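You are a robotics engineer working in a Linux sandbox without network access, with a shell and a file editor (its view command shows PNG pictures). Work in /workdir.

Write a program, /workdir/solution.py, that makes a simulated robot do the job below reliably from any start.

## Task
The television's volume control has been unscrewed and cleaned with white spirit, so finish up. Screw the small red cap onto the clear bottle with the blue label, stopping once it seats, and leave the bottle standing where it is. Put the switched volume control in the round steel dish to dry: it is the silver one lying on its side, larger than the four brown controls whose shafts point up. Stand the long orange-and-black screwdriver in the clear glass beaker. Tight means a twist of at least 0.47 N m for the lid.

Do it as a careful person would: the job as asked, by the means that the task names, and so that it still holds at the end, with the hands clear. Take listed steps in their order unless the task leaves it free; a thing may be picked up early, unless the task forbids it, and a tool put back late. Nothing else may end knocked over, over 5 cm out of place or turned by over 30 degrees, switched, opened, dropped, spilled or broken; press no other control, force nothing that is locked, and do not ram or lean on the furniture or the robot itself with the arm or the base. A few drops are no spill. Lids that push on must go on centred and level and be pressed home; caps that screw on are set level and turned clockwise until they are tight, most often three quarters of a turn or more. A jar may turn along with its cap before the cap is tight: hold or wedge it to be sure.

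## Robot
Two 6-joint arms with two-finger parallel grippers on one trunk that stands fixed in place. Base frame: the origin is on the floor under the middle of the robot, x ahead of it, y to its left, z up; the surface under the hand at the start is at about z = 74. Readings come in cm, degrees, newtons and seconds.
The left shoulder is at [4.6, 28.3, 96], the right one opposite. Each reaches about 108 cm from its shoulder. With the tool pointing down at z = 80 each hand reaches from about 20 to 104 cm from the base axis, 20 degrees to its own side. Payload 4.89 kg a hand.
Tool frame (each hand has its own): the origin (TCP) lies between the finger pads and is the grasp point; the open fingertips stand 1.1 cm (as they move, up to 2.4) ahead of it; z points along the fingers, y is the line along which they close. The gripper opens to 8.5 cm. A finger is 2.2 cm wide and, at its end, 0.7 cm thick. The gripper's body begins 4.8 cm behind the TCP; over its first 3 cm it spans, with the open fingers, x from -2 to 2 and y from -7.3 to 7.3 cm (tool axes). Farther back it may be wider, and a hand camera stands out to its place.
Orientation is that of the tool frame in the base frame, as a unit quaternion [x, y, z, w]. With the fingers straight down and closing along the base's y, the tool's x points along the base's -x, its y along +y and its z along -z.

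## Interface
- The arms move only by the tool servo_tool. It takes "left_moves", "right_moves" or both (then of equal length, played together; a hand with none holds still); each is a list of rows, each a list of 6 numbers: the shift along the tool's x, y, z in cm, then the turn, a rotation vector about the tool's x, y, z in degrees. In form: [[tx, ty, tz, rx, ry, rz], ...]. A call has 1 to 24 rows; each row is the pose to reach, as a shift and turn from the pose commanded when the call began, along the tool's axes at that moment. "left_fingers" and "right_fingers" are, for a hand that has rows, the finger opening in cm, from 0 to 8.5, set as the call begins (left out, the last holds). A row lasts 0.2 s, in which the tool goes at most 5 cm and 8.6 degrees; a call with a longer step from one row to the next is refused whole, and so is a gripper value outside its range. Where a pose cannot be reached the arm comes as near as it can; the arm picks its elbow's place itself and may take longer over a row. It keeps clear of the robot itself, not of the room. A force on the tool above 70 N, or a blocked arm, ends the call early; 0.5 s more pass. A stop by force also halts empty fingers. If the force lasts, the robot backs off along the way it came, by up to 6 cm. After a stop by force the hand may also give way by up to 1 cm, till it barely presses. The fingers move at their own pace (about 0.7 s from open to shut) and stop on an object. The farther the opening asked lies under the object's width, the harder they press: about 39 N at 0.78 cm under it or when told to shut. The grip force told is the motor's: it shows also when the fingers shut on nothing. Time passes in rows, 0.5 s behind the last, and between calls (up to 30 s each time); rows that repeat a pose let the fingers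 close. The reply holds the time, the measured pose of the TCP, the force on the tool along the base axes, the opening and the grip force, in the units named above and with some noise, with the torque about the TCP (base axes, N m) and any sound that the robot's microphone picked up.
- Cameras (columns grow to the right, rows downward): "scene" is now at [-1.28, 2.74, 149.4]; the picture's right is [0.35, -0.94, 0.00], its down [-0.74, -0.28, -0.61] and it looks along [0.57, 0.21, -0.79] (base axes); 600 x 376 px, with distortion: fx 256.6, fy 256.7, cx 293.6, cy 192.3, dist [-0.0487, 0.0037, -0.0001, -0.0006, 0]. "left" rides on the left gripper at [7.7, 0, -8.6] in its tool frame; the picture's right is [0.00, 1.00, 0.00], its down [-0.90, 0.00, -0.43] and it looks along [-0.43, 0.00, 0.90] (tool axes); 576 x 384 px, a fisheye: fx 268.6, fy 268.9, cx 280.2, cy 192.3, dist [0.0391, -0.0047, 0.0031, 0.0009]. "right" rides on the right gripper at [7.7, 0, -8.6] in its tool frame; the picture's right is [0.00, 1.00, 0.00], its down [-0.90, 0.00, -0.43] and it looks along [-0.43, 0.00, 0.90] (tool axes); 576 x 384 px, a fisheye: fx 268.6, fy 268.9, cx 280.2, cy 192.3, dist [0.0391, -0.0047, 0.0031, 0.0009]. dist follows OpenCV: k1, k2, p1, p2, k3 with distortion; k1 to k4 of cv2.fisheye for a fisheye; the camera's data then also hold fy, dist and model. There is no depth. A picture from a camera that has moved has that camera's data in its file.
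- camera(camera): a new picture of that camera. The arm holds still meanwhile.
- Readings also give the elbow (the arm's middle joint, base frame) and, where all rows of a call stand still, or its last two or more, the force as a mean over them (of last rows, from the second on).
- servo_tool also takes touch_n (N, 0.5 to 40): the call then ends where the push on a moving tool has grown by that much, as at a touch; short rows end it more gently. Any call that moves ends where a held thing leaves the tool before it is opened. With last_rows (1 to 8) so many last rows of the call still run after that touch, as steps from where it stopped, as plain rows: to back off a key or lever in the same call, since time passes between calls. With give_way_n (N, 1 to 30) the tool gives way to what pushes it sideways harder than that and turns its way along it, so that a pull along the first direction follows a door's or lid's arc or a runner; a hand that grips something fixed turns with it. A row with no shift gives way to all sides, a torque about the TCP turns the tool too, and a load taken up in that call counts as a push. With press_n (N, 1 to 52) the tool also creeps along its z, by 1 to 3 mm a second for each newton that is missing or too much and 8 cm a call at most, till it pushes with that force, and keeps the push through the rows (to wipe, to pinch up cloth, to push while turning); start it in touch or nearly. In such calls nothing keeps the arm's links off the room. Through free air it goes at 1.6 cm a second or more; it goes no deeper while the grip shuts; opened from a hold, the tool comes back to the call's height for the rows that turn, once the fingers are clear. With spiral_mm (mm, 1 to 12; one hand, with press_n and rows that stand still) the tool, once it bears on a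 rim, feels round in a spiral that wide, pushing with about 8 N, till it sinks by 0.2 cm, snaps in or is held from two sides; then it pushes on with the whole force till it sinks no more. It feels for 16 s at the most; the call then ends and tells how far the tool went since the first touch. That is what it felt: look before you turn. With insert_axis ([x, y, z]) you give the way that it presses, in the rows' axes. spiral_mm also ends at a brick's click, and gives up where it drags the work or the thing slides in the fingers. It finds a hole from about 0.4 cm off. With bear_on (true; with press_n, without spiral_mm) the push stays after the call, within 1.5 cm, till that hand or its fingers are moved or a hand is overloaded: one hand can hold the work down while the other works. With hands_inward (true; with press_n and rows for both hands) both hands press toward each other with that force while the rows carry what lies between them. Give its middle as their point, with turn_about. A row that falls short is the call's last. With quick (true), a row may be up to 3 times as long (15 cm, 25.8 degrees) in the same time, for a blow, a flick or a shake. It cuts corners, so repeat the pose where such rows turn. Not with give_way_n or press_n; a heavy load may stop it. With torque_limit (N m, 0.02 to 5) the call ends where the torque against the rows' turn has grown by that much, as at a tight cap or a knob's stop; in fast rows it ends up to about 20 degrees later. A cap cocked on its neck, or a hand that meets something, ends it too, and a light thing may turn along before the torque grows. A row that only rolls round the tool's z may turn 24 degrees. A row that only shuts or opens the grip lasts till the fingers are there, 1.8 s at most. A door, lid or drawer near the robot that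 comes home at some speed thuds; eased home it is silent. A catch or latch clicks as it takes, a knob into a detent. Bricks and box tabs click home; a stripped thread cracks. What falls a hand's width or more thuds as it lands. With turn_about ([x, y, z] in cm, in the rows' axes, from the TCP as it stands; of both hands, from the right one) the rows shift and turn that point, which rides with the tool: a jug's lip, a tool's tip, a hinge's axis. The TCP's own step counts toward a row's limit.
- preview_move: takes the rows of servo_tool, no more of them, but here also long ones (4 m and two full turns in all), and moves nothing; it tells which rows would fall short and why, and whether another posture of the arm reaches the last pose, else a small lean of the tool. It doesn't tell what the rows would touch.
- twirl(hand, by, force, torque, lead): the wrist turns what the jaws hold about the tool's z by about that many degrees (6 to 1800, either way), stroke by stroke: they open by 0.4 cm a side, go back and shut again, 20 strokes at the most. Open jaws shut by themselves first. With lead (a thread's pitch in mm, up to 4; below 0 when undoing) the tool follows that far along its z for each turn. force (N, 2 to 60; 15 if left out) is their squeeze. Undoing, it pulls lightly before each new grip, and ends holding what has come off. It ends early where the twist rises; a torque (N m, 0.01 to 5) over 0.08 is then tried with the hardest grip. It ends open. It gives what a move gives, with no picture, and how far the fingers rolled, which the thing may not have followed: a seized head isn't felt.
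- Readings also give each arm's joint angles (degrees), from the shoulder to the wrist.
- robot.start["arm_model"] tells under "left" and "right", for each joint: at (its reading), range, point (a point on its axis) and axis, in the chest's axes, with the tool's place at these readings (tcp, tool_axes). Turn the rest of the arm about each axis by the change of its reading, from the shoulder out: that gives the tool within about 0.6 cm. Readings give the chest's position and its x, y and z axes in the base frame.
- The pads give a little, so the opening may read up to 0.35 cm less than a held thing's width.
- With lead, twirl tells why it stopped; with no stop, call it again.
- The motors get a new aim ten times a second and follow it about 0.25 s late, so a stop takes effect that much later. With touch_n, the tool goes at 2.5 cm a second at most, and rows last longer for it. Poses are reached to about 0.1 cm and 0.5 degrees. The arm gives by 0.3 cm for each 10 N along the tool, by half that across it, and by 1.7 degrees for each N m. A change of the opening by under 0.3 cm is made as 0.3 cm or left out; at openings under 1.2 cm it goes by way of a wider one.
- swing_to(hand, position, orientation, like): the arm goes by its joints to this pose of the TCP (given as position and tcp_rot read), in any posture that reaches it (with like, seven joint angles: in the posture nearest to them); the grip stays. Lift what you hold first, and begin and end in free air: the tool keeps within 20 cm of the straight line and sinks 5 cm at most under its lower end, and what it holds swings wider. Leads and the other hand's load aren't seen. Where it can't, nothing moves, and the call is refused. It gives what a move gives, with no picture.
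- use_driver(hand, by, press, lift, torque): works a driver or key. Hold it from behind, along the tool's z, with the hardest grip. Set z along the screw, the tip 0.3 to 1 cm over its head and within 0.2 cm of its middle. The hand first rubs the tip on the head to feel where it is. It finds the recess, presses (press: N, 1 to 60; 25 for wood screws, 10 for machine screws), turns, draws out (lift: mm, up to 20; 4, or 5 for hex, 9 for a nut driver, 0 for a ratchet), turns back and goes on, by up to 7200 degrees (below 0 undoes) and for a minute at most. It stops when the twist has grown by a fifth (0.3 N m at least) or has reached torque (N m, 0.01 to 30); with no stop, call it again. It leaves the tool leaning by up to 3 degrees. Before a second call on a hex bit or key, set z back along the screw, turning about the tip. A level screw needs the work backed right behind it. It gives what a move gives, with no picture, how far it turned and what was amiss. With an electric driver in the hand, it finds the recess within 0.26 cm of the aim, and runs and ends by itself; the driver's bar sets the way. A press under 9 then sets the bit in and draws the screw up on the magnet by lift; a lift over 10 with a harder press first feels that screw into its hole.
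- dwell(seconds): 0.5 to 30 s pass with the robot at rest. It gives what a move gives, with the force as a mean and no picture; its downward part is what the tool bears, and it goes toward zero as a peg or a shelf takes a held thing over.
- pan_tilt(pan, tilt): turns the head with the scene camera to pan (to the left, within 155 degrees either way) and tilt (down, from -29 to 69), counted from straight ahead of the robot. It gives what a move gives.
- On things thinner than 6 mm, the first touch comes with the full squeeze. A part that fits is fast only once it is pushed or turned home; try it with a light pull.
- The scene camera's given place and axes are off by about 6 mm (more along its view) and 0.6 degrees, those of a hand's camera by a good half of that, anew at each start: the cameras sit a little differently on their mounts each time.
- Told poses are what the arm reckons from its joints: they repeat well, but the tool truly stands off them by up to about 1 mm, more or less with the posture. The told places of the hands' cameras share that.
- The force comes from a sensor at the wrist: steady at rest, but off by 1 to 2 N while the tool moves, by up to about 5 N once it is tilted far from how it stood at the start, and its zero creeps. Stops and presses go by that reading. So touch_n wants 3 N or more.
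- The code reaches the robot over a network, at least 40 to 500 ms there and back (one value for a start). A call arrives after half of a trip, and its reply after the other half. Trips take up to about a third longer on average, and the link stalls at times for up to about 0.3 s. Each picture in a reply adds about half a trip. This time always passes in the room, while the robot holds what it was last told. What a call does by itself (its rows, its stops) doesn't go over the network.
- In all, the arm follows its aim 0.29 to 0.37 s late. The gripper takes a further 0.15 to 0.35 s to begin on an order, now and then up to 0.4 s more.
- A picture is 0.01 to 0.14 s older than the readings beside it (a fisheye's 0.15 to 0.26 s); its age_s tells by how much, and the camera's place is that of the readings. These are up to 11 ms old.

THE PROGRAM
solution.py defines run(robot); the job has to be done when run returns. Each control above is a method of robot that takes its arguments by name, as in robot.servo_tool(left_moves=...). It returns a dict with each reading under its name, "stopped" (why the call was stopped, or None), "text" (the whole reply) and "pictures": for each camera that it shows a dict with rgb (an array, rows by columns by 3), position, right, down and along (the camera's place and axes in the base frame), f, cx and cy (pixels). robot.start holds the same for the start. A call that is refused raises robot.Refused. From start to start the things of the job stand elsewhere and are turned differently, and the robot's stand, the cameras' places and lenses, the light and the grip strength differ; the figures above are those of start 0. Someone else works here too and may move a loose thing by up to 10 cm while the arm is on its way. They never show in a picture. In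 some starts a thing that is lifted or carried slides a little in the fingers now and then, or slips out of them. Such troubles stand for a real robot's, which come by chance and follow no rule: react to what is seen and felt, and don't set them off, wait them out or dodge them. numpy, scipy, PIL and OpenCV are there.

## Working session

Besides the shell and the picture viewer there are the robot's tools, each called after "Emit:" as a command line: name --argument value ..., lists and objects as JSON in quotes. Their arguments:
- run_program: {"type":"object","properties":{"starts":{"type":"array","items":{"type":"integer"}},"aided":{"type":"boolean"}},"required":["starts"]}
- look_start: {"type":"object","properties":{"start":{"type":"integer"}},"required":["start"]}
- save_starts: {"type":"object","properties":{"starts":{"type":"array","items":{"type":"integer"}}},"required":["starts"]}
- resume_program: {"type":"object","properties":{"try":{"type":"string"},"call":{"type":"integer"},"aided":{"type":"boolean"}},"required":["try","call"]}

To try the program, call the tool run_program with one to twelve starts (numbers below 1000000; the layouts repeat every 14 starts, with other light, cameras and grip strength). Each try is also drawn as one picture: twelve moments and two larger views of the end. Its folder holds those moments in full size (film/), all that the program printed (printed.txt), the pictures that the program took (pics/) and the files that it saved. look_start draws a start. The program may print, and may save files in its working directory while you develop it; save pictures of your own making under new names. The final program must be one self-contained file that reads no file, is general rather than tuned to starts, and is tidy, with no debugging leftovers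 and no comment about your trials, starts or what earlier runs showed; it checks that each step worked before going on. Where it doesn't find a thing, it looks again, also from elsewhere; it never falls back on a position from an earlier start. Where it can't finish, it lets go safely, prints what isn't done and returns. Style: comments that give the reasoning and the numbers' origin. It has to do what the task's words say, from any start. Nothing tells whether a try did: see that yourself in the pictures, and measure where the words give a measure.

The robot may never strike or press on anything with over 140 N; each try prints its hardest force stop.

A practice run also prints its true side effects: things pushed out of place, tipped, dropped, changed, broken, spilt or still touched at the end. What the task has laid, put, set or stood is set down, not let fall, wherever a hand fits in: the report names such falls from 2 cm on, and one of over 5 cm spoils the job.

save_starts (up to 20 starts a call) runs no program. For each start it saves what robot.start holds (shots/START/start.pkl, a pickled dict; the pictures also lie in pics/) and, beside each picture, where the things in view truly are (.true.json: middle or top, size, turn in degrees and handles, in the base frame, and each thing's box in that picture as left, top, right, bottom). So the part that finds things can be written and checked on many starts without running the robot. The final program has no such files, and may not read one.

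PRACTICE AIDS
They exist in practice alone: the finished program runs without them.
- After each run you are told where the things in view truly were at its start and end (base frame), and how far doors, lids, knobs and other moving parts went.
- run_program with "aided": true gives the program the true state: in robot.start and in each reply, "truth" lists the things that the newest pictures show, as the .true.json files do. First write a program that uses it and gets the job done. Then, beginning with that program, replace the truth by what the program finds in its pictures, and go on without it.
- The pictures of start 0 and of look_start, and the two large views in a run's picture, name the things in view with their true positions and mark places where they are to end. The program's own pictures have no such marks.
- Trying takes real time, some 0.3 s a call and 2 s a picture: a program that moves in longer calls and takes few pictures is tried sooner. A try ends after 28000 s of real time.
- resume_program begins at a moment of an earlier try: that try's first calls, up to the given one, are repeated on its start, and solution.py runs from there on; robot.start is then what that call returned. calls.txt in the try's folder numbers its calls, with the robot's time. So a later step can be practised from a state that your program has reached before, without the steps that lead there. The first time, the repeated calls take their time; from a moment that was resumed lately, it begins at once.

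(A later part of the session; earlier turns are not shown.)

```bash
cd /workdir/dev; cat p_job.py | sed -n 346,680p
```

```text
        def clearance(lean):
            first, last = self.stroke(lean)
            return room.along([raised(first, 6), first, last, raised(last, 6)])

        return choose([(0.02 * lean, lean) for lean in range(25, 56, 5)], clearance, "turn the cap")

    def plan_cap_grip(self, lean):
        """The grip for screwing it on; failing that, any grip with which to set it right."""
        state = self.last_seen("cap")
        turns = dict.fromkeys(range(0, 360, 15), 3) if state[4] else {0: 0, 180: 0, 90: 2, 270: 2}
        options = list(self.pinches("cap", state, turns))
        if state[4] == 90:
            arm, foot = self.right, at_height(state, TABLE)
            options += [(0.005 * abs(turn), (arm, on_cap(foot, arm.facing(foot) + turn, lean)))
                        for turn in range(-150, 151, 10)]
        return choose(options, lambda plan: self.grip_room("cap", *plan), "grip the cap")

    def over_neck(self, height):
        """The pose that holds the cap level with its mouth this high above the neck."""
        neck = self.places["bottle"]
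        return self.right.held.pose_for(-CAP_HEIGHT / 2, neck[:3] + height * UP,
                                        self.right.facing(neck) + STROKE / 2, 90)

    def neck_stayed(self, view, within):
        """Measures the neck's place; tells whether it is seen, and this near to where it was."""
        before = self.places["bottle"]
        neck = find_neck(view, before, self.right.held.state_at(self.right.pose))
        if neck is not None:
            self.places["bottle"] = neck
        return neck is not None and apart(neck, before) < within

    def hold_bottle(self):
        """The right hand brings the cap over the neck and watches it; the left
        one takes the bottle by the label, lightly, from the side."""
        right, left = self.right, self.left
        for _ in range(4):
            self.travel(right, self.over_neck(3))
            if not self.neck_stayed(right.picture(), 1.5):
                self.locate("bottle", left)
                self.park(left)
                continue
            # The pads have to reach just past the bottle's axis, and the palm has to stay off it.
            bottle = at_height(self.places["bottle"], TABLE + 12.5)
            room = Room(left, ["bottle"], 8.5, other_poses=between(self.stroke(right.pose[4]), 5, 20))

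            def way(heading):
                return [pose_at(bottle - back * level(heading), heading, 65) for back in (9.6, 0.6)]

            before, hold = choose([(0.01 * abs(heading + 45), way(heading)) for heading in range(-90, 31, 5)],
                                  room.along, "hold the bottle")
            self.travel(left, before, fingers=8.5)
            if not self.neck_stayed(right.picture(), 0.3):
                self.park(left)
                continue
            if not left.enter(hold, touch_n=5):
                # The bottle is 7.6 cm wide: this makes about 10 N.
                left.fingers(7.0)
                if left.read("gripper_force") > 2:
                    return
                left.fingers(8.5)
            left.leave()
        raise Trouble("the bottle could not be held")

    def set_cap(self):
        """Neck and cap are measured in the same picture, so that the camera's errors cancel."""
        arm = self.right
        arm.way_out = arm.pose
        for _ in range(2):
            view = arm.picture()
            if not self.neck_stayed(view, 1.0):
                raise Trouble("the bottle is not in the left hand")
            self.refit(arm, [view], CAP, (0.5, 0.5, 0.5, 0, 10), "not_red")
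            arm.align(self.over_neck(0.8))
        # The cap slides 1.55 cm over the neck before it meets the thread.
        if not arm.enter(self.over_neck(-2.4), 0.25, 4):
            raise Trouble("the cap met no neck")
        if arm.pose[2] > self.over_neck(-1.0)[2]:
            arm.send(np.zeros((4, 6)), press_n=8, spiral_mm=4, insert_axis=list(-arm.frame[1][2]))
            LOG.append(self.reading["text"][:300])
        if arm.pose[2] > self.over_neck(-1.0)[2]:
            raise Trouble("the cap stands on the neck's rim")

    def torque(self):
        return np.mean([self.robot.dwell(seconds=0.5)["right_torque"][2] for _ in range(2)])

    def tighten(self, lean):
        """Turns the cap stroke by stroke, about the bottle's axis. The sensor's zero shifts with
        the hand's heading, so the twist that counts is the drop when the fingers let go."""
        arm, neck = self.right, self.places["bottle"]
        first, last = self.stroke(lean)
        arm.held, arm.way_out = None, None
        self.left.fingers(6.3)
        zeros, turned, twist = [(first[3], self.torque())], 0.0, 0.0
        while turned < 900:
            while twist < TIGHT and arm.pose[3] > last[3] + 1:
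                # Once the cap seats, the twist grows by about 0.035 N m a degree.
                step = min(np.clip((TIGHT + 0.03 - twist) / 0.04, 2, 14), arm.pose[3] - last[3])
                rows = [swung(arm.pose, neck, -step * share) for share in (0.25, 0.5, 0.75, 1, 1, 1)]
                arm.follow(rows, press_n=6, insert_axis=list(-arm.frame[1][2]))
                turned += step
                twist = max(twist, arm.read("torque")[2] - np.interp(arm.pose[3], *zip(*sorted(zeros))))
                LOG.append((round(turned), round(float(twist), 2), round(float(arm.pose[2]), 2)))
            loaded = self.torque()
            arm.fingers(5.0)
            arm.way_out = raised(arm.pose, 4)
            zeros = [(arm.pose[3], self.torque())]
            twist = loaded - zeros[0][1]
            LOG.append(("twist", round(float(twist), 2)))
            if twist > TIGHT - 0.08:
                if turned < 120:
                    raise Trouble("the cap has jammed")
                return
            for pose in (on_cap(at_height(neck, CAP_SEAT + 0.15), (first[3] + arm.pose[3]) / 2, lean), first):
                arm.align(pose)
                zeros.append((arm.pose[3], self.torque()))
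            arm.way_out = raised(first, 4)
            arm.fingers(0)
            # The bare neck is 2.9 cm wide, and twisting it would break the bottle.
            if abs(arm.gap - 2 * CAP_RADIUS) > 0.3:
                raise Trouble("the cap has come off the neck")
        raise Trouble("the cap does not get tight")

    # ------------------------------------------------ the control

    def dry_control(self):
        for _ in range(5):
            self.last_seen("dish")
            arm = self.pick_up("control", self.plan_control_grip)
            if self.rest.turn or self.in_dish(arm, arm.held, 0) is None:
                self.set_right(arm, self.rest.turn)
                continue
            self.put_in_dish(arm)
            view = arm.picture()
            self.spot("dish", view)
            match, state, rest = match_control([view], self.floor(self.places["control"]), 1.5, RESTS)
            if match < 0.35 or rest.turn:
                state, rest = self.inspect_control(), self.rest
            if not rest.turn and self.floor(state)[2] == DISH_FLOOR:
                return
        raise Trouble("the control does not come to lie in the dish")

    def inspect_control(self):
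        """Tells how the control rests. One picture can be read wrongly, so it is looked at from three sides."""
        # If the survey has missed it, it may have fallen into the dish.
        state = self.places.get("control", self.places["dish"])
        arm = self.left if state[1] > -15 else self.right
        self.park(arm.other)
        views = []
        for pose in self.viewpoints(arm, state, 22, (22, 35, 50))[:3]:
            self.travel(arm, pose, fingers=8.5)
            views.append(arm.picture())
        if not views:
            raise Trouble("the control is out of sight")
        self.find("control", views, Sheet(state, 16, 0.1))
        match, state, rest = match_control(views, self.floor(self.last_seen("control")), 1.2, RESTS)
        if match < 0.26:
            raise Trouble("the control is not where it was")
        self.places["control"], self.rest, self.handled = state, rest, False
        return state

    def plan_control_grip(self):
        """Across the shaft, on the round cans; askew, by its corners, only where that has little room."""
        state = self.inspect_control() if self.handled else self.last_seen("control")
        turns = {turn: min(abs(wrap(2 * turn)) / 20, 2.2) for turn in range(0, 360, 15)}

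        def clearance(plan):
            arm, grip = plan
            free = self.grip_room("control", arm, grip)
            # A grip that doesn't fit into the dish still serves to bring it to a better place.
            return 0.3 if free > 0.3 and self.in_dish(arm, Held("control", state, grip), 0) is None else free

        return choose(self.pinches("control", state, turns), clearance, "grip the control")

    def in_dish(self, arm, held, heading):
        """The pose that lays the control in the dish's middle, with about this heading; None if there is none."""
        middle = at_height(self.places["dish"], DISH_FLOOR + RESTS[0].height)
        room = Room(arm, ["control"], width("control", held.state, held.pose) + 1.7, NO_LOAD, arm.other.home)
        options = [(0.005 * abs(turn), held.pose_for(0, middle, heading + turn, held.state[4]))
                   for turn in range(-180, 180, 15)]
        return best_of(options, lambda pose: room.along([pose, raised(pose, HOVER)]))

    def put_in_dish(self, arm):
        def goal():
            return needed(self.in_dish(arm, arm.held, arm.pose[3]), "reach into the dish")

        for _ in range(4):
            dish = self.places["dish"]
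            self.travel(arm, raised(goal(), HOVER))
            if self.spot("dish", arm.picture()) is None:
                self.locate("dish", arm.other)
                self.park(arm.other)
            elif apart(self.places["dish"], dish) < 2:
                if abs(self.lower(arm, goal())) < 0.9:
                    self.release(arm)
                arm.leave()
                if not arm.held:
                    return
        raise Trouble("the dish's floor was not met")

    # ------------------------------------------------ the screwdriver

    def stand_screwdriver(self):
        arm = self.take_screwdriver()
        watcher = arm.other
        for _ in range(4):
            beaker = self.places["beaker"]
            heading = needed(self.plan_insertion(arm, arm.held), "reach over the beaker")
            way = self.insertion(arm.held, heading)
            self.travel(arm, way[0])
            view = self.watch(watcher, way)
            if view is None:
                self.locate("beaker", watcher)
            elif apart(self.places["beaker"], beaker) < 2:
                self.refit(arm, [arm.picture(), view], SCREWDRIVER, (1, 0, 1, 0, 10), "rgb")
                if self.insert(arm, self.insertion(arm.held, heading)):
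                    break
            self.park(watcher)
        else:
            raise Trouble("the beaker's floor was not met")
        # Its outline matches by 0.65 or more where it stands as it was left.
        for view in (looker.picture() for looker in (watcher, arm)):
            state, _ = fit_shape([view], SCREWDRIVER, self.places["screwdriver"], (1, 1, 0.3, 15, 6))
            LOG.append(("stands", round(float(edge_match([view], SCREWDRIVER, state)[0]), 2)))
            if edge_match([view], SCREWDRIVER, state)[0] > 0.4:
                return
        del self.places["screwdriver"]
        raise Trouble("the screwdriver is not seen in the beaker")

    def take_screwdriver(self):
        """Gives the arm that holds it by the handle in a way that reaches the beaker."""
        for _ in range(3):
            arm = self.pick_up("screwdriver", self.plan_driver_grip)
            if arm.gap > 3 and self.plan_insertion(arm, arm.held) is not None:
                return arm
            self.set_right(arm, 0)
        raise Trouble("the screwdriver's handle cannot be got at")

    def plan_driver_grip(self):
        """By the handle, the fingers leaning toward the tip, so that they still point downward once the
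        screwdriver is upright; if possible with the camera on the tip's side, where it sees the shaft.
        Failing that, by the shaft, to bring it to a free spot."""
        state = self.last_seen("screwdriver")
        self.last_seen("beaker")

        def room(plan):
            return self.grip_room("screwdriver", *plan)

        def clearance(plan):
            arm, grip = plan
            free = room(plan)
            return -np.inf if free < -0.3 or self.plan_insertion(arm, Held("screwdriver", state, grip)) is None else free

        options = [(0.03 * abs(lean - 40) + 1.0 * (arm is self.left) + 1.0 * (way > 0),
                    (arm, self.pinch("screwdriver", state, state[3] + 90 - 90 * way, way * lean)))
                   for arm, way, lean in product((self.right, self.left), (-1, 1), range(-10, 51, 10))]
        by_shaft = (option for x in (10, 12) for option in self.pinches("screwdriver", state, {0: 0, 180: 0}, x))
        return best_of(options, clearance) or choose(by_shaft, room, "grip the screwdriver")

    def insertion(self, held, heading):
        """Poses over the beaker, with the tip on its floor, leaning on its rim, and clear of it. Left alone,
        the screwdriver rests with its tip at the wall and leans by 28 degrees, so it is put nearly so."""
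        beaker = self.places["beaker"]
        tip = at_height(beaker, BEAKER_FLOOR) + 2.0 * held.aligned * level(heading)
        over, down, leaning = (held.pose_for(DRIVER_TIP, place, heading, tilt - 90) for place, tilt in
                               ((at_height(beaker, BEAKER_TOP + 2.5), 12), (tip, 12), (tip, 24)))
        return [over, down, leaning, backed(leaning, 7)]

    def plan_insertion(self, arm, held):
        """The hand's heading at the beaker; None if it has no room there."""
        room = Room(arm, ["screwdriver"], 5.0, NO_LOAD, arm.other.home)
        facing = arm.facing(self.places["beaker"])
        return best_of([(0.005 * abs(turn), facing + turn) for turn in range(-160, 161, 20)],
                       lambda heading: room.along(self.insertion(held, heading)))

    def watch(self, arm, way):
        """Brings the free hand to where it sees beaker and screwdriver from the side; gives its picture."""
        target = at_height(self.places["beaker"], BEAKER_TOP + 5)
        headings = [way[0][3] + side * turn for turn in (90, 110, 70, 130, 50, 150) for side in (1, -1)]
        poses = [pose for distance in (34, 42) for pose in
                 self.viewpoints(arm, target, distance, (50, 60, 40, 70), headings, ["beaker"], np.array(way))]
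        for pose in poses[:2]:
            self.travel(arm, pose, fingers=8.5)
            view = arm.picture()
            if self.spot("beaker", view) is not None:
                return view
        return None

    def insert(self, arm, way):
        """Stands the screwdriver in the beaker, or comes back up if that is not there."""
        over, down, leaning, clear = way
        beaker = self.places["beaker"]
        arm.line(over)
        height = self.lower(arm, down)
        seen = self.spot("beaker", arm.other.picture())
        LOG.append(("floor", round(float(height), 2)))
        if abs(height) > 1.2 or seen is None or apart(seen, beaker) > 1.2:
            arm.leave()
            return False
        arm.follow(between([arm.pose, arm.unwound(raised(leaning, height))], 0.5, 2))
        self.release(arm)
        arm.way_out = raised(clear, height)
        arm.leave()
        return True

    # ------------------------------------------------ all together

    def attempt(self, *steps):
        """Runs the steps, after a trouble all of them anew, five times at most; gives the trouble that remains."""
        for _ in range(5):
            try:
                for step in steps:
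                    step()
                return None
            except (Trouble, self.robot.Refused) as error:
                trouble, self.in_doubt = error, True
                print(f"Trouble: {error}.")
        return trouble


def run(robot):
    job = Job(robot)
    for name, step, goal in (("cap", job.cap_bottle, "screw the cap on"),
                             ("control", job.dry_control, "put the volume control in the dish"),
                             ("screwdriver", job.stand_screwdriver, "stand the screwdriver in the beaker")):
        trouble = job.attempt(job.let_go, job.survey, step)
        job.done.add(name)
        if trouble:
            print(f"Not done: {goal}, since {trouble}.")
    trouble = job.attempt(job.let_go)
    if trouble:
        print(f"Not done: take the hands away, since {trouble}.")
```

```bash
cd /workdir/dev; cat p_view.py p_plan.py
```

```text
# ---------------------------------------------------------------- pictures

class View:
    """A hand camera's picture. `mount` corrects the told place and axes of the
    camera: a shift (cm) and a turn (degrees), both along the camera's own axes."""

    def __init__(self, picture, frame, gap, mount=(0, 0, 0, 0, 0, 0)):
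        self.picture, self.frame, self.gap = picture, frame, gap
        told = Rotation.from_matrix(np.array([picture[k] for k in ("right", "down", "along")]).T)
        self.place = np.array(picture["position"]) + told.apply(mount[:3])
        self.axes = (told * Rotation.from_rotvec(mount[3:], degrees=True)).as_matrix()
        self.focal = np.array([picture["f"], picture["fy"]])
        self.centre = np.array([picture["cx"], picture["cy"]])

    def bend(self, angle):
        """The fisheye's radial factor."""
        return np.polyval([*self.picture["dist"][::-1], 1.0], angle * angle)

    def project(self, points):
        q = (np.asarray(points, float) - self.place) @ self.axes
        r = np.maximum(np.hypot(q[..., 0], q[..., 1]), 1e-9)
        angle = np.minimum(np.arctan2(r, q[..., 2]), 1.6)
        return q[..., :2] * (angle * self.bend(angle) / r)[..., None] * self.focal + self.centre

    def sample(self, image, points):
        return pick(image, self.project(points))

    def scale(self, place):
        """Pixels per cm at that place."""
        return self.focal[0] / np.linalg.norm(place[:3] - self.place)

    @cached_property
    def seen(self):
        """1 where the picture shows the room, 0 on the hand itself and outside the lens."""
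        seen = np.zeros(self.picture["rgb"].shape[:2], np.uint8)
        cv2.circle(seen, np.int32(self.centre), int(1.12 * self.focal[0]), 1, -1)
        seen[:2], seen[-2:], seen[:, :2], seen[:, -2:] = 0, 0, 0, 0
        tip, y = fingertip(self.gap), self.gap / 2
        finger = [(y - 0.05, tip + 0.1), (y + 0.85, tip + 0.1), (y + 1.6, tip - 4.5), (y - 0.05, tip - 4.5)]
        link = [(y + 0.3, tip - 3.4), (y + 2.3, tip - 3.6), (6.0 + 0.2 * self.gap, -6.5), (0.8, -6.5)]
        palm = [(0, -4.7), (3.2, -4.7), (3.2, -7), (0, -7)]
        for corners, width in ((finger, 1.15), (link, 1.7), (palm, 1.0)):
            for side in (1, -1):
                local = np.array([(x, side * v, z) for v, z in corners for x in (-width, width)])
                pixels = self.project(self.frame[0] + local @ self.frame[1].T)
                cv2.fillConvexPoly(seen, cv2.convexHull(np.int32(pixels)), 0)
        return seen.astype(np.float32)

    @cached_property
    def rgb(self):
        """Colours scaled so that the bench, the largest bright grey area, is about 1."""
        rgb = self.picture["rgb"].astype(np.float32)
        soft = cv2.blur(rgb, (5, 5))[::3, ::3].reshape(-1, 3)
        low, high = soft.min(1), soft.max(1)
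        grey = soft[(high - low < 0.3 * high) & (low > 0.6 * np.percentile(low, 97))]
        return rgb / np.maximum(np.median(grey if len(grey) else soft, axis=0), 1).astype(np.float32)

    @cached_property
    def soft(self):
        return cv2.GaussianBlur(self.rgb, (0, 0), 0.8)

    @cached_property
    def light(self):
        return self.soft.mean(2)

    @cached_property
    def redness(self):
        """Grows evenly with the share of pure red in a pixel; about 0 for grey, wood and brass."""
        r, g, b = cv2.split(self.soft)
        return np.minimum(r - g, r - 2 * g + b)

    @cached_property
    def not_red(self):
        return -self.redness

    @cached_property
    def red(self):
        """1 on the cap (redness 0.5 to 0.75 of its red), 0 on orange and wood (up to 0.25)."""
        return ramp(self.redness / (self.soft[..., 0] + 0.15), 0.2, 0.42)

    @cached_property
    def orange(self):
        r, g, b = cv2.split(self.soft)
        hue = (g - b) / np.maximum(r - b, 0.05)
        return ramp((r - b) / (r + 0.2), 0.33, 0.5) * ramp(hue, 0.08, 0.18) * ramp(hue, 0.6, 0.45)

    @cached_property
    def blue(self):
        r, g, b = cv2.split(self.soft)
        return ramp((b - np.maximum(r, g)) / (b + 0.15), 0.1, 0.3)

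    @cached_property
    def edges(self):
        return edge_field(self.rgb)

    @cached_property
    def bare(self):
        """1 on bare bench: grey, smooth, and part of a large such area."""
        smooth = cv2.GaussianBlur(np.log(self.light + 0.1), (0, 0), 0.8)
        steep = np.hypot(*np.gradient(smooth)) > 0.03
        grey = np.ptp(cv2.blur(self.soft, (3, 3)), axis=2) < 0.14 * self.light
        plain = ndimage.binary_opening(grey & ~steep & (self.light > 0.55) & (self.seen > 0), iterations=1)
        labels, _ = ndimage.label(plain)
        return (plain & (np.bincount(labels.ravel()) > 2500)[labels]).astype(np.float32)


def ramp(value, zero, one):
    return np.clip((value - zero) / (one - zero), 0, 1)


def pick(image, pixels):
    """The image's values at these pixels (any shape), 0 outside it."""
    flat = pixels.reshape(-1, 2).astype(np.float32)
    if not len(flat):
        return np.zeros(pixels.shape[:-1] + image.shape[2:])
    rows = np.resize(flat, (-(-len(flat) // 1024), 1024, 2))
    got = cv2.remap(np.asarray(image, np.float32), rows, None, cv2.INTER_LINEAR)
    return got.reshape(-1, *image.shape[2:])[:len(flat)].reshape(pixels.shape[:-1] + image.shape[2:])


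def doubled(normals):
    """Directions with their angle doubled, so that opposite ones are the same."""
    x, y = normals[..., 0], normals[..., 1]
    return np.stack([x * x - y * y, 2 * x * y], -1)


def edge_field(rgb):
    """At each pixel the doubled direction across the edge there; its length is 1 on
    a clear edge and near 0 on noise and soft shadows (under 3 % a pixel)."""
    smooth = cv2.GaussianBlur(np.log(rgb + 0.15), (0, 0), 1.0)
    slope = np.stack(np.gradient(smooth, axis=(1, 0)), -1)
    return doubled(slope).mean(2) / ((slope ** 2).sum(3).mean(2)[..., None] + 0.03 ** 2)


def find_edges(image, pixels, normals, reach):
    """For each pixel the offset along its normal to the sharpest change of colour
    (in a grey image: the sharpest rise) within reach, and how sharp that is."""
    offsets = np.arange(-reach - 1, reach + 1.01, 0.25)
    profile = pick(image, pixels[:, None] + offsets[:, None] * normals[:, None])
    slope = ndimage.gaussian_filter1d(profile, 3.0, axis=1, order=1, mode="nearest")[:, 4:-4] * 4
    sharp = np.linalg.norm(slope, axis=2) if slope.ndim == 3 else np.maximum(slope, 0)
    peak = sharp.max(1, keepdims=True)
    near = np.abs(np.arange(sharp.shape[1]) - sharp.argmax(1)[:, None]) <= 5
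    weight = np.maximum(sharp - 0.7 * peak, 0) * near + 1e-9
    return (weight * offsets[4:-4]).sum(1) / weight.sum(1), peak[:, 0]


def fit_edges(model, guess, spread, reaches, faint):
    """Moves a model's outline onto the edges of pictures, searching within each
    reach (pixels) in turn. model(values) gives for each picture its image, the outline's
    outward normals and a function from values to its pixels. `spread` says how far each
    value may be from the guess; edges below `faint` are ignored. Gives the values and
    the share of the outline that then lies on an edge."""
    guess = values = np.array(guess, float)
    spread = np.array(spread, float)
    free = np.eye(len(guess))[spread > 0] * spread
    for reach in reaches:
        marks, weights = [], []
        for image, normals, locate in model(values):
            if len(normals):
                offset, sharp = find_edges(image, locate(values), normals, reach)
                marks.append((locate, locate(values) + offset[:, None] * normals, normals))
                weights.append(ramp(sharp, faint, 2 * faint))
        if not marks:
            return guess, 0.0
        weight, done = np.concatenate(weights), (values - guess)[spread > 0] / spread[spread > 0]

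        def misfit(step):
            return np.concatenate([((locate(values + step @ free) - target) * normals).sum(1)
                                   for locate, target, normals in marks])

        step = least_squares(lambda s: np.append(misfit(s) * weight, 0.3 * (done + s)), 0 * done,
                             loss="soft_l1", f_scale=0.2 + 0.08 * reach, max_nfev=20, ftol=1e-4).x
        share = float(np.mean((np.abs(misfit(step)) < 1.0) & (weight > 0)))
        values = values + step @ free
    return values, share


def calibrate(views):
    """How a hand camera sits on its mount, from where it sees its own open pads."""
    # The four edges of each pad that stand out (tool frame, measured in the pictures),
    # and for each point a second one a little farther along its edge.
    edges = [((1.01, 5.0, 0.26), (1.01, 5.0, 0.81), 4), ((1.01, 4.85, 0.97), (1.01, 4.45, 0.97), 3),
             ((0.6, 4.255, 1.07), (-0.8, 4.255, 1.07), 8), ((-1.28, 4.38, 0.45), (-1.28, 4.38, -2.05), 8)]
    local = np.array([[(a + u * np.subtract(b, a)) * (1, s, 1) for u in (t, t + 0.01 * s)]
                      for s in (1, -1) for a, b, n in edges for t in np.linspace(0, 1, n)])
    last = views[-1]
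    points = last.frame[0] + local @ last.frame[1].T
    # The pads stay put while the background changes: the brightest of all shows them best.
    image = np.minimum(np.max([view.rgb.mean(2) for view in views], axis=0), 1.0)

    def project(mount):
        return View(last.picture, last.frame, last.gap, mount).project(points)

    way = unit(np.diff(project(np.zeros(6)), axis=1)[:, 0])
    normals = np.stack([-way[:, 1], way[:, 0]], -1)

    def contrast(mount):
        pixels = project(mount)[:, 0]
        return np.mean(pick(image, pixels + 2.5 * normals) - pick(image, pixels - 2.5 * normals))

    steps = np.arange(-0.75, 0.76, 0.15)
    rough = max(((x, y, 1.6 * z, 0, 0, 0) for x in steps for y in steps for z in steps), key=contrast)
    # So near the camera a small pan or tilt looks like a shift, and is taken up as one.
    return fit_edges(lambda _: [(image, normals, lambda mount: project(mount)[:, 0])],
                     rough, (0.3, 0.3, 0.3, 0, 0, 0.3), (5, 3, 2), 0.05)


# ---------------------------------------------------------------- keeping clear

def posts_of(name, state):
    """Upright cylinders [x, y, radius, top] that cover one of the job's things."""
    x, y = state[:2]
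    if name == "bottle":
        return [(x, y, BOTTLE_RADIUS, TABLE + 17), (x, y, 2.9, TABLE + 20), (x, y, 1.9, BOTTLE_TOP + 0.6)]
    if name == "dish":
        return [(*(state[:2] + DISH_RADIUS * level(a)[:2]), 0.7, DISH_TOP) for a in range(0, 360, 12)]
    if name == "beaker":
        return [(x, y, BEAKER_RADIUS + 0.5, BEAKER_TOP + 0.2)]
    return [(x, y, radius, z + 0.8 * radius)
            for (x, y, z), radius in zip(placed(BALLS[name][:, :3], state), BALLS[name][:, 3])]


def covered(points, places, margin):
    """Which points lie within the margin of where these things stand."""
    inside = np.zeros(points.shape[:-1], bool)
    for name, state in places.items():
        for x, y, radius, _ in [(*state[:2], DISH_RADIUS + 1, 0)] if name == "dish" else posts_of(name, state):
            inside |= np.linalg.norm(points[..., :2] - (x, y), axis=-1) < radius + margin
    return inside


class Bench:
    """The bench's edges, the walls beside it and the heights of the clutter on it."""

    def __init__(self, views):
        self.sheet = sheet = Sheet((85, -5), (50, 70), 0.5)
        # The edges are where the light top meets the dark floor.
        light, = sheet.means(views, TABLE, "light")
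        xs, ys = sheet.xy[:, 0, 0], sheet.xy[0, :, 1]
        rise = ndimage.gaussian_filter1d(light[:, np.abs(ys) < 30].mean(1), 1.5, order=1)
        self.front = xs[np.argmax(rise * (xs < 70))]
        rise = ndimage.gaussian_filter1d(np.median(light[np.abs(xs - self.front - 15) < 14], axis=0), 1.5, order=1)
        self.left = ys[(rise < -0.06) & (ys > 20)].max(initial=35)
        # A spot is empty at some height if any picture shows bare bench through it.
        levels = np.arange(0, 14.1, 0.5)
        empty = np.array([sheet.most(views, TABLE + z, "bare") > 0.5 for z in levels])
        self.height = np.where(empty.any(0), levels[empty.argmax(0)], levels[-1]) * self.holds(sheet.xy, 1.5)
        self.free = None

    def holds(self, points, margin=0.0):
        return (points[..., 0] > self.front + margin) & (points[..., 1] < self.left - margin)

    def leave_out(self, places):
        """Takes the job's things out of the clutter: they may be moved, and are tracked one by one."""
        taken = (self.height > 0) & ~covered(self.sheet.xy, places, 1.0)
        # Small parts lie flat: nothing is taken to be higher than it is wide.
        width = ndimage.maximum_filter(ndimage.distance_transform_edt(taken), 5)
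        self.height = np.minimum(self.height, width) * taken
        self.free = ndimage.distance_transform_edt(np.arange(0, 22, 0.5) >= self.height[..., None], 0.5)

    def distance(self, points):
        """From each point to the nearest clutter or wall."""
        index = np.moveaxis((points - (*self.sheet.low, TABLE)) / 0.5, -1, 0)
        x, y, z = np.moveaxis(points, -1, 0)
        clutter = ndimage.map_coordinates(self.free, index, order=1, mode="nearest") + np.maximum(z - TABLE - 22, 0)
        # The bench stands in a niche: the wall on its left begins 21 cm behind
        # its front edge, 6 cm beside it, and the back wall is 77 cm behind that edge.
        side = np.hypot(np.maximum(self.front + 21 - x, 0), np.maximum(self.left + 6 - y, 0))
        return np.minimum(clutter, np.minimum(side, self.front + 77 - x))


class Room:
    """What one arm has to keep clear of: bench, clutter, the things (but those `without`)
    and the other arm, as it stands or at each of `other_poses`."""

    def __init__(self, arm, without=(), gap=None, load=None, other_poses=None):
        job, other = arm.job, arm.other
        self.arm, self.bench = arm, job.bench
        self.gap, self.load = arm.gap if gap is None else gap, arm.load if load is None else load
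        self.posts = np.reshape([post for name, state in job.places.items() if name not in without
                                 for post in posts_of(name, state)], (-1, 4))
        _, balls, radii = other.solve(other.pose if other_poses is None else other_poses, other.gap, other.load)
        self.other, self.other_radii = balls.reshape(-1, 3), np.tile(radii, len(balls))

    def clearance(self, poses):
        """The least free distance at each pose; minus infinity if it is out of reach."""
        good, balls, radii = self.arm.solve(poses, self.gap, self.load)
        free = np.full(len(good), -np.inf)
        if not good.any():
            return free
        balls = balls[good]
        # The fingers, the smallest balls, come down to the bench on purpose.
        off = np.where(radii > 0.55, balls[..., 2] - TABLE, np.inf)
        if len(self.posts):
            out = np.linalg.norm(balls[..., None, :2] - self.posts[:, :2], axis=-1) - self.posts[:, 2]
            over = balls[..., None, 2] - self.posts[:, 3]
            away = np.hypot(np.maximum(out, 0), np.maximum(over, 0)) + np.minimum(np.maximum(out, over), 0)
            off = np.minimum(off, away.min(2))
        if self.bench:
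            off = np.minimum(off, self.bench.distance(balls))
        away = cdist(balls.reshape(-1, 3), self.other) - self.other_radii
        free[good] = (np.minimum(off, away.min(1).reshape(off.shape)) - radii).min(1)
        return free

    def along(self, waypoints):
        """The least clearance on straight lines through the waypoints."""
        waypoints = [self.arm.unwound(pose) for pose in waypoints]
        return self.clearance(np.vstack([waypoints[:1], between(waypoints, 1.5, 5.0)])).min()

    def detours(self, pose, asides):
        """Waypoints above a pose, drawn in toward the shoulder and shifted sideways."""
        inward = bearing(self.arm.base - pose[:3])
        return [self.arm.unwound(shifted(pose, up * UP + back * level(inward) + aside * level(inward + 90)))
                for up, back, aside in product((0, 7, 14, 22, 30), (0, 10, 22), asides)
                if pose[2] + up < max(TABLE + 42, pose[2] + 8)]

    def cost(self, a, b, margin):
        """The length of a straight move, more if it is risky; infinite if it does not keep the margin."""
        rows = between([a, b], 2.5, 6.0)
        free = self.clearance(rows)
        if free.min() < margin:
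            return np.inf
        # Close shaves cost extra, since a loose thing may have been shifted meanwhile,
        # and so does carrying a thing where it would fall to the floor.
        extra = 0.4 * np.mean(np.maximum(7 - free, 0) ** 2)
        if self.arm.held:
            extra += 10 * np.mean(~self.bench.holds(rows, 8))
        return (np.linalg.norm(b[:3] - a[:3]) + 0.1 * np.hypot(*(b - a)[3:])) * (1 + extra)

    def route(self, start, goal):
        """A short way with plenty of room, by two waypoints; None if there is none.
        Wider detours, and then narrower margins, are tried only when they are needed."""
        here, there = self.clearance(np.array([start, goal]))
        if there < -0.6:
            return None
        for asides, margin in (((0,), 1.5), ((0, 12, -12), 1.5), ((0, 12, -12), 0.3)):
            margin = min(margin, there - 0.2, here - 0.2 if here > -np.inf else 0.0)
            firsts = [(self.cost(start, a, margin), a) for a in self.detours(start, asides) + [self.arm.home]]
            lasts = [(self.cost(b, goal, margin), b) for b in self.detours(goal, asides)]
            best, way = np.inf, None
            for ends, a, b in sorted(((ca + cb, a, b) for ca, a in firsts for cb, b in lasts),
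                                     key=lambda option: option[0]):
                if ends + np.linalg.norm(b[:3] - a[:3]) < best:
                    total = ends + self.cost(a, b, margin)
                    if total < best:
                        best, way = total, [start, a, b, goal]
            if way:
                return way
        return None


def best_of(options, clearance):
    """The best of the (drawback, plan) options: the one with the most clearance, counted up to 2.5 cm, less
    its drawback. The balls and the clutter map are a little oversize, so an overlap of 0.3 cm may still do."""
    best, chosen = -np.inf, None
    for drawback, plan in sorted(options, key=lambda option: option[0]):
        if 2.5 - drawback <= best:
            break
        free = clearance(plan)
        worth = min(free, 2.5) + 3 * min(free - 0.5, 0) - drawback
        if free > -0.3 and worth > best:
            best, chosen = worth, plan
    LOG.append(("best", round(float(best), 2)))
    return chosen


def needed(plan, what):
    if plan is None:
        raise Trouble(f"there is no room to {what}")
    LOG.append((what, LOG.pop()[1] if LOG else 9.0))
    return plan


def choose(options, clearance, what):
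    return needed(best_of(options, clearance), what)
```

```bash
cd /workdir/dev; cat p_find.py d_log.py sm.sh
```

```text
# ---------------------------------------------------------------- finding the things

def outline(view, shape, state):
    """Points of the shape (own frame) on its visible outline, and their normals in the picture."""
    hulls = []
    for part in shape:
        pixels = view.project(placed(part, state))
        corners = cv2.convexHull(pixels.astype(np.float32), returnPoints=False)[:, 0]
        way = np.roll(pixels[corners], -1, axis=0) - pixels[corners]
        hulls.append((part[corners], pixels[corners], way, unit(way[:, ::-1] * (1, -1))))
    points, normals = [], []
    for index, (corners, _, way, outward) in enumerate(hulls):
        length = np.append(0, np.cumsum(np.linalg.norm(way, axis=1)))
        at = np.interp(np.arange(0, length[-1], max(2.0, length[-1] / 80)), length, np.arange(len(length)))
        edge = at.astype(int) % len(corners)
        along = corners[edge] + (at % 1)[:, None] * (np.roll(corners, -1, axis=0) - corners)[edge]
        pixels = view.project(placed(along, state))
        keep = pick(view.seen, pixels - 2 * outward[edge]) > 0.99
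        for _, others, _, facing in hulls[:index] + hulls[index + 1:]:
            keep &= ((pixels[:, None] - others) * facing).sum(2).max(1) > 1.0
        points.append(along[keep])
        normals.append(outward[edge][keep])
    return np.concatenate(points), np.concatenate(normals)


def fit_shape(views, shape, guess, spread, image="rgb"):
    """The state at which the shape's outline fits the pictures best, and the share of it that fits.
    `spread` says how far it may be from the guess: along its yaw, across, up, in yaw and in pitch."""
    guess, basis = np.array(guess, float), np.eye(5)
    basis[:2, :3] = level(guess[3] + np.array([0, 90]))

    def model(change):
        outlines = [(view, *outline(view, shape, guess + change @ basis)) for view in views]
        return [(getattr(view, image), normals,
                 lambda c, view=view, points=points: view.project(placed(points, guess + c @ basis)))
                for view, points, normals in outlines]

    first = max(3.0, 0.5 * views[0].scale(guess))
    change, share = fit_edges(model, np.zeros(5), spread, (first, max(2.5, first / 2), 2.5, 2), 0.025)
    return guess + change @ basis, share


def edge_match(views, shape, state, shifts=((0, 0, 0),)):
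    """How well edges in the pictures run along the shape's outline (1 at best), for each shift."""
    matches = [np.zeros((len(shifts), 0))]
    for view in views:
        points, normals = outline(view, shape, state)
        found = view.sample(view.edges, placed(points, state) + np.array(shifts)[:, None])
        matches.append((found * doubled(normals)).sum(2))
    matches = np.concatenate(matches, 1)
    # A few points of a mostly hidden outline prove little.
    return matches.sum(1) / max(matches.shape[1], 40)


def clearest(views, place, count):
    """The views that show this place best: unhidden, near and from above."""
    around = place[:3] + 2.5 * level(np.arange(0, 360, 45))
    worth = [view.sample(view.seen, around).mean() ** 3 * view.scale(place) * unit(view.place - place[:3])[2]
             for view in views]
    return [views[i] for i in np.argsort(worth)[::-1][:count] if worth[i] >= 0.5 * max(worth)]


class Sheet:
    """A part of the bench as seen straight from above, put together from several views."""

    def __init__(self, middle, half, step):
        self.middle, self.step, self.low = middle[:2], step, np.subtract(middle[:2], half)
        lines = [np.arange(low, high, step) for low, high in zip(self.low, np.add(middle[:2], half))]
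        self.xy = np.stack(np.meshgrid(*lines, indexing="ij"), -1)
        self.allowed = np.ones(self.xy.shape[:2], bool)

    def at(self, z):
        return np.dstack([self.xy, np.full(self.xy.shape[:2], z)])

    def layers(self, views, z):
        """For each view its pixels of the plane at this height, and their weight: steep views count most."""
        points = self.at(z)
        for view in views:
            pixels = view.project(points)
            yield view, pixels, pick(view.seen, pixels) * unit(view.place - points)[..., 2].clip(0) ** 4

    def means(self, views, z, *names):
        sums, total = 0, 0.001
        for view, pixels, weight in self.layers(views, z):
            sums = sums + weight * np.array([pick(getattr(view, name), pixels) for name in names])
            total = total + weight
        return sums / total

    def most(self, views, z, name):
        return np.max([view.sample(getattr(view, name), self.at(z)) for view in views], axis=0)

    def spots(self, outer):
        steps = np.arange(-round(outer / self.step), round(outer / self.step) + 1) * self.step
        return np.stack(np.meshgrid(steps, steps), -1)

    def round_mean(self, image, inner, outer):
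        """The mean over a ring about each place."""
        radius = np.linalg.norm(self.spots(outer), axis=-1)
        kernel = ((radius >= inner) & (radius <= outer)).astype(np.float32)
        return cv2.filter2D(image, -1, kernel / kernel.sum())

    def alone(self, views, z, inner, outer):
        """How much of a ring about each place is bare bench, of what is allowed and in view of it."""
        bare, seen = (self.round_mean(self.most(views, z, name) * self.allowed, inner, outer)
                      for name in ("bare", "seen"))
        return bare / np.maximum(seen, 0.5)

    def peaks(self, score, least, count):
        """The best allowed places, at least 2 cm apart."""
        top = self.allowed & (score >= least) & (score == ndimage.maximum_filter(score, int(4 / self.step)))
        places = []
        for place in self.xy[top][np.argsort(-score[top])]:
            if all(apart(place, other) > 2 for other in places) and len(places) < count:
                places.append(place)
        return places

    def pick(self, image, points):
        return pick(image, ((points[..., :2] - self.low) / self.step)[..., ::-1])


def rim_score(views, sheet, radius, top):
    """For each place how well edges run along a level rim of this radius and height about it."""
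    field, total = 0, 0.001
    for view, pixels, weight in sheet.layers(views, top):
        weight = cv2.erode(weight, np.ones((5, 5)))
        field, total = field + weight[..., None] * edge_field(pick(view.rgb, pixels)), total + weight
    spots = sheet.spots(radius + 0.6)
    ring = np.exp(-0.5 * ((np.linalg.norm(spots, axis=-1) - radius) / 0.16) ** 2)
    kernel = doubled(unit(spots)) * (ring / ring.sum())[..., None]
    votes = sum(cv2.filter2D(field[..., i] / total, -1, kernel[..., i]) for i in (0, 1))
    # The hand may hide up to half of the rim.
    return votes / np.maximum(cv2.filter2D(1 - 0.001 / total, -1, ring / ring.sum()), 0.5)


def find_dish(views, sheet):
    """A rim of the dish's size; it scores over 0.55, chance edges under 0.4."""
    score = rim_score(views, sheet, DISH_RADIUS, DISH_TOP)
    LOG.append([round(float(sheet.pick(score, p)), 2) for p in sheet.peaks(score, 0, 2)])
    return next((np.array([*place, DISH_TOP, 0, 90]) for place in sheet.peaks(score, 0.45, 1)), None)


def find_beaker(views, sheet):
    """Of the glass only the rim shows well; it scores over 0.55."""
    score = rim_score(views, sheet, BEAKER_RADIUS, BEAKER_TOP)
    if len(views) > 1:
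        # From afar, round things among the clutter score as much, but they are dark inside.
        score *= ramp(sheet.round_mean(sheet.means(views, BEAKER_TOP, "light")[0], 0, 3), 0.4, 0.85)
    else:
        # In one slanting picture a partly hidden rim may score only 0.35 and chance edges
        # up to 0.5, so the last known place, the sheet's middle, is given the benefit.
        score = np.where(np.linalg.norm(sheet.xy - sheet.middle, axis=-1) < 1.5, score + 0.17, score * (score > 0.52))
    LOG.append([round(float(sheet.pick(score, p)), 2) for p in sheet.peaks(score, 0, 2)])
    return next((np.array([*place, BEAKER_TOP, 0, 90]) for place in sheet.peaks(score, 0.47, 1)), None)


def band_colour(view, image, middles, radius, heights):
    """For upright round bands about these middles: the image's mean on the side that
    faces the camera, and how much of that side is in view."""
    toward = bearing(view.place[:2] - middles)[..., None] + np.linspace(-80, 80, 17)
    points = np.dstack([middles, np.zeros(middles.shape[:2])])[:, :, None] + radius * level(toward)
    pixels = view.project(points[..., None, :] + np.outer(heights, UP))
    seen = pick(view.seen, pixels)
    return (pick(image, pixels) * seen).mean((2, 3)), seen.mean((2, 3))


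def find_bottle(views, sheet):
    """The label's blue top edge and, above it, the red ring that the cap has left on the neck."""
    every = max(1, round(0.6 / sheet.step))
    middles, score = sheet.xy[::every, ::every], 1.0
    for name, radius, height in (("blue", BOTTLE_RADIUS, TABLE + 13.2), ("red", RING_RADIUS, RING)):
        found = [band_colour(view, cv2.GaussianBlur(getattr(view, name), (0, 0), 1.5), middles, radius, [height])
                 for view in views]
        colour, seen = np.sum(found, axis=0)
        score = score * np.sqrt(np.maximum(colour, 0) / (seen + 0.3))
    best = np.unravel_index(score.argmax(), score.shape)
    LOG.append([round(float(a), 2) for a in (score[best], score[np.linalg.norm(middles - middles[best], axis=-1) > 4].max())])
    return np.array([*middles[best], BOTTLE_TOP, 0, 90]) if score[best] > 0.15 else None


def find_neck(view, near, cap):
    """The bottle's exact place from a close view of its red ring; the cap, red as well, is blanked out."""
    hull = cv2.convexHull(np.int32(view.project(placed(1.25 * CAP[0], cap))))
    shown = cv2.fillConvexPoly(np.ones_like(view.seen), hull, 0)
    for half, step, image in ((2.5, 0.1, view.red), (0.25, 0.015, view.redness)):
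        middles = Sheet(near, half, step).xy
        score, _ = band_colour(view, image * shown, middles, RING_RADIUS, RING + np.array([-0.12, 0, 0.12]))
        near = middles[np.unravel_index(score.argmax(), score.shape)]
        LOG.append(round(float(score.max()), 2))
        if image is view.red and score.max() < 0.45:
            return None
    return np.array([*near, BOTTLE_TOP, 0, 90])


def find_cap(views, sheet):
    """The cap upright, upside down or on its side."""
    red, = sheet.means(views, TABLE + 1.4, "red")
    for place in sheet.peaks(sheet.round_mean(red, 0, 1.8), 0.35, 3):
        best = clearest(views, at_height(place, TABLE + 1), 2)
        state, share = fit_shape(best, CAP, (*place, TABLE + CAP_HEIGHT / 2, 0, 90), (1, 1, 0, 0, 0), "not_red")
        # A cap on its side fits as one on end by 0.4 at most, and as it lies by 0.8.
        for yaw in range(0, 360, 45) if share < 0.6 else ():
            lying, fit = fit_shape(best, CAP, (*place, TABLE + CAP_RADIUS, yaw, 0), (1, 1, 0, 45, 0), "not_red")
            if fit - 0.15 > share:
                state, share = lying, fit - 0.15
        LOG.append(round(share, 2))
        if share > 0.4:
            # The top is at least 1.3 times as red as its blurred edge, the inside of the mouth at most 1.06.
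            inside, edge = (np.median(best[0].sample(best[0].redness, placed(lathe([(CAP_HEIGHT / 2, r)]), state)))
                            for r in (1.05, 1.55))
            LOG.append(round(float(inside / edge), 2))
            return state if inside > 1.18 * edge else state * (1, 1, 1, 1, -1)
    return None


def find_screwdriver(views, sheet):
    """Orange neck, black grip and orange butt in a row, with light bench on both sides."""
    orange, light = sheet.means(views, TABLE + 1.8, "orange", "light")
    options = []
    for neck in sheet.peaks(sheet.round_mean(orange, 0, 1.0) - sheet.round_mean(orange, 2.2, 3), 0.15, 10):
        for yaw in range(0, 360, 5):
            state = np.array([*(neck - 4.5 * level(yaw)[:2]), TABLE + 1.5, yaw, -DRIVER_SLOPE])

            def mean(image, xs, ys):
                return sheet.pick(image, placed(list(product(xs, ys, [0])), state)).mean()

            beside = np.mean([mean(light, (-2, 0, 2), [y]) for y in (-2.9, 2.9)])
            dark = np.clip(beside - mean(light, (-1.8, 0, 1.8), (-0.6, 0.6)), 0, 1)
            options.append((dark * mean(orange, (-4, -3.5), (-0.9, 0, 0.9)), state))
    options.sort(key=lambda option: -option[0])
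    if not options or options[0][0] < 0.1:
        LOG.append(options[0][0] if options else None)
        return None
    # Neck and butt look alike: the shaft's outline tells which end is which.
    state = options[0][1]
    turned = np.array([*placed([0.8, 0, 0], state)[:2], state[2], state[3] + 180, state[4]])
    best = clearest(views, state, 2)
    fits = [fit_shape(best, SCREWDRIVER, guess + (0, 0, 0, turn, 0), (1, 1, 0, 8, 0))[0]
            for guess in (state, turned) for turn in (-3, 0, 3)]
    matches = [edge_match(best, SCREWDRIVER, fit)[0] for fit in fits]
    LOG.append([round(float(a), 2) for a in (options[0][0], max([o[0] for o in options if apart(o[1], state) > 4], default=0), max(matches[:3]), max(matches[3:]))])
    return fits[np.argmax(matches)] if max(matches) > 0.5 else None


def match_control(views, place, reach, rests):
    """The control's best fit within reach of this place on a floor: edge match, state and rest."""
    steps = np.arange(-reach, reach + 0.01, 0.15 + 0.03 * reach)
    shifts = np.array([(x, y, 0, 0, 0) for x, y in product(steps, steps) if np.hypot(x, y) <= reach])
    fits = []
    for rest in rests:
        shape = [Rotation.from_rotvec(rest.tipped, degrees=True).apply(part) for part in CONTROL]
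        states = np.array([(*place + rest.height * UP, yaw, rest.pitch) for yaw in range(0, 360, 12)])
        matches = np.array([edge_match(views, shape, state, shifts[:, :3]) for state in states])
        state, _ = fit_shape(views, shape, states[matches.max(1).argmax()] + shifts[matches.max(0).argmax()],
                             (0.3, 0.3, 0, 6, 0))
        fits.append((edge_match(views, shape, state)[0], state, rest))
    LOG.append(np.round([f[0] for f in fits], 2)) if len(rests) > 1 else None
    return max(fits, key=lambda fit: fit[0])


# The control is worth 0.25 or more, other lumps up to 0.15.
CONTROL_WORTH = 0.17


def rank_controls(views, sheet, rests):
    """Lumps of the control's size, as (worth, state), the likeliest first: the control
    has its outline, shaft and all, and lies by itself, while the brown ones stand in a bunch."""
    z = TABLE + 1.2
    red, orange = sheet.means(views, z, "red", "orange")
    solid = sheet.most(views, z, "seen") - sheet.most(views, z, "bare") - red - orange
    lump = sheet.round_mean(solid * sheet.allowed, 0, 1.7) * sheet.alone(views, z, 3.2, 4.7)
    options = []
    for place in sheet.peaks(lump, 0.4, 6):
        place = at_height(place, TABLE)
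        match, state, _ = match_control(clearest(views, place, 2), place, 1.2, rests)
        options.append((match * sheet.pick(lump, state) ** 3, state))
    options.sort(key=lambda option: -option[0])
    LOG.append([round(float(o[0]), 2) for o in options[:2]])
    return options


def find_control(views, sheet, rests, likely):
    """On a sheet that leaves out the clutter and the other things. In the hand's deep shadow and in the
    dish no bare bench shows around it, so at the `likely` places, (place, reach), its outline has to do."""
    for worth, state in rank_controls(views, sheet, rests):
        if worth > CONTROL_WORTH:
            return state
    for place, reach in likely:
        match, state, _ = match_control(clearest(views, place, 2), place, reach, rests)
        LOG.append(("likely?", round(float(match), 2)))
        if match > 0.38:
            return state
    return None


FINDERS = {"bottle": find_bottle, "dish": find_dish, "beaker": find_beaker, "cap": find_cap,
           "screwdriver": find_screwdriver}


# ================= development wrapper (not part of the final program)
import pickle, time, traceback
LOG = []
NAMES={'lid':'cap','white spirit bottle':'bottle','switched volume control':'control','steel parts dish':'dish','cross screwdriver':'screwdriver','lab beaker':'beaker'}
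_T, _SHOTS, _OUT, _TAG, _JOB = {}, [], [], ['survey'], [None]
def _say(*a, loud=False):
    line=f"{_JOB[0].reading['t']:6.1f} "+' '.join(str(x) for x in a); _OUT.append(line)
    if loud: print(line)
def _flush():
    L=[x for x in LOG if not(isinstance(x,tuple) and x[0]=='best')]; LOG.clear()
    if L: _say('     ', ' '.join(str(x) for x in L))
def _upd(r):
    for t in r.get('truth',[]):
        if t['name'] in NAMES:
            n=NAMES[t['name']]; old=_T.get(n); _T[n]=t
            if old and apart(old['centre'],t['centre'])>1 and n in _JOB[0].places: _say('TRUTH moved',n,old['centre'],t['centre'])
def _true(n):
    t=_T[n]; return np.array([*(t['handles'][0] if n=='screwdriver' else t['centre']),t['yaw'],0.])
def _err(n,s):
    if s is None: return 'NONE'
    txt=str(np.round(s,1))
    if n in _T: t=_true(n); txt+=f' err {np.round(s[:3]-t[:3],2)}'+(f' {wrap(s[3]-t[3]):.0f}' if n in('control','screwdriver') else '')
    if n=='screwdriver' and n in _T:
        d=unit(np.array(_T[n]['centre'])-_true(n)[:3]); txt+=f' truepitch {np.degrees(np.arcsin(d[2])):.1f}'
    return txt
def _wrap(cls,name,after=None,tag=False):
    f=getattr(cls,name)
    def g(self,*a,**k):
        if tag: _flush(); _TAG.append(name+(' '+a[0] if a and isinstance(a[0],str) else '')); _say('>',_TAG[-1])
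        try: r=f(self,*a,**k)
        finally:
            if tag: _TAG.pop()
        if after: after(self,r,*a,**k)
        _flush(); return r
    setattr(cls,name,g)
_pic=Arm.picture
def _picture(self):
    robot=self.job.robot; cam=robot.camera; got=[]
    class P:
        def __getattr__(s,n): return getattr(robot,n)
        def camera(s,**k): got.append(cam(**k)); return got[-1]
    self.job.robot=P()
    try: v=_pic(self)
    finally: self.job.robot=robot
    _upd(got[0]); j=self.job
    _SHOTS.append((_TAG[-1],self.side,v.picture,{k:x for k,x in j.reading.items() if k not in('pictures','truth')},dict(_T),{n:s.copy() for n,s in j.places.items()},[(a.side,a.held.name,a.held.state_at(a.pose)) for a in (j.left,j.right) if a.held]))
    _say(f'  pic{len(_SHOTS)-1}',self.side,np.round(self.pose,1)); return v
Arm.picture=_picture
_send=Arm.send
def _sendl(self,rows,fingers=None,**k):
    r=_send(self,rows,fingers,**k); rd=self.job.reading
    heard=[l for l in rd['text'].split('\n') if 'heard' in l]
    if r or heard or not np.any(rows): _say('  ',self.side,np.round(self.pose,2),'F',self.read('force'),'gap',self.gap,self.read('gripper_force'),(r or '')[:80],heard)
    return r
Arm.send=_sendl
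_wrap(Job,'find',lambda j,r,n,*a:_say('  find',n,_err(n,r)))
_wrap(Job,'neck_stayed',lambda j,r,*a:_say('  neck',_err('bottle',j.places['bottle']),np.round(j.places['bottle'][:2],2)))
_wrap(Job,'refit',lambda j,r,arm,*a:_say('  refit',_err(arm.held.name,arm.held.state)))
_wrap(Job,'single_out_control',lambda j,r,*a:_say('  control',_err('control',j.places.get('control')),'bench',j.bench.front,j.bench.left),True)
_wrap(Job,'inspect_control',lambda j,r:_say('  rest',RESTS.index(j.rest),_err('control',r),'tilt',_T.get('control',{}).get('tilt')))
for _n in ('survey','locate','pick_up','let_go','hold_bottle','set_cap','tighten','dry_control','stand_screwdriver','watch','insert','set_right','put_in_dish','inspect_control'):
    if hasattr(Job,_n): _wrap(Job,_n,None,True)
_init=Job.__init__
def _initl(self,robot): _init(self,robot); _JOB[0]=self
Job.__init__=_initl
_tinit=Trouble.__init__
def _tl(self,*a):
    _tinit(self,*a)
    if 'reach over' not in a[0]: _flush(); _say('TROUBLE',*a)
Trouble.__init__=_tl
_run=run
def run(robot):
    np.set_printoptions(suppress=True,linewidth=200); t0=time.process_time()
    try: _run(robot)
    except Exception: _OUT.append(traceback.format_exc()); print(traceback.format_exc()[-600:])
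    finally:
        _flush(); _say('end cpu',round(time.process_time()-t0),'pics',len(_SHOTS),loud=True)
        open('log.txt','w').write('\n'.join(_OUT)+'\n'); pickle.dump(_SHOTS,open('shots.pkl','wb')); pickle.dump({a.side:a.mount for a in (_JOB[0].left,_JOB[0].right)},open('mount.pkl','wb'))
#!/bin/bash
for d in /workdir/runs/$1_*; do echo "== $(basename $d)"; 
python - $d/log.txt <<'P'
import sys,re
L=open(sys.argv[1]).read()
g=lambda p:re.findall(p,L)
print(' twist',g(r"\('twist', ([-\d.]+)\)"),'turned',g(r"\((\d+), [-\d.]+, [\d.]+\)")[-1:], 'refit',g(r"\('refit', (\[[^\]]{1,4})"),'floor',g(r"\('floor', ([-\d.]+)"),'stands',g(r"\('stands', ([-\d.]+)"))
print(' room',[(a.split()[0][:2]+a.split()[-1][:4],b) for a,b in g(r"\('([a-z]+ [a-z ]+)', ([-\d.]+)\)") if float(b)<0.5][:8])
for l in L.split('\n'):
    if any(k in l for k in ('TROUBLE','TRUTH','heard','NONE','> set_right','rest ','Traceback','spiral')) and 'beaker NONE' not in l and ', 84.' not in l: print('  ',l[:110])
P
done
```

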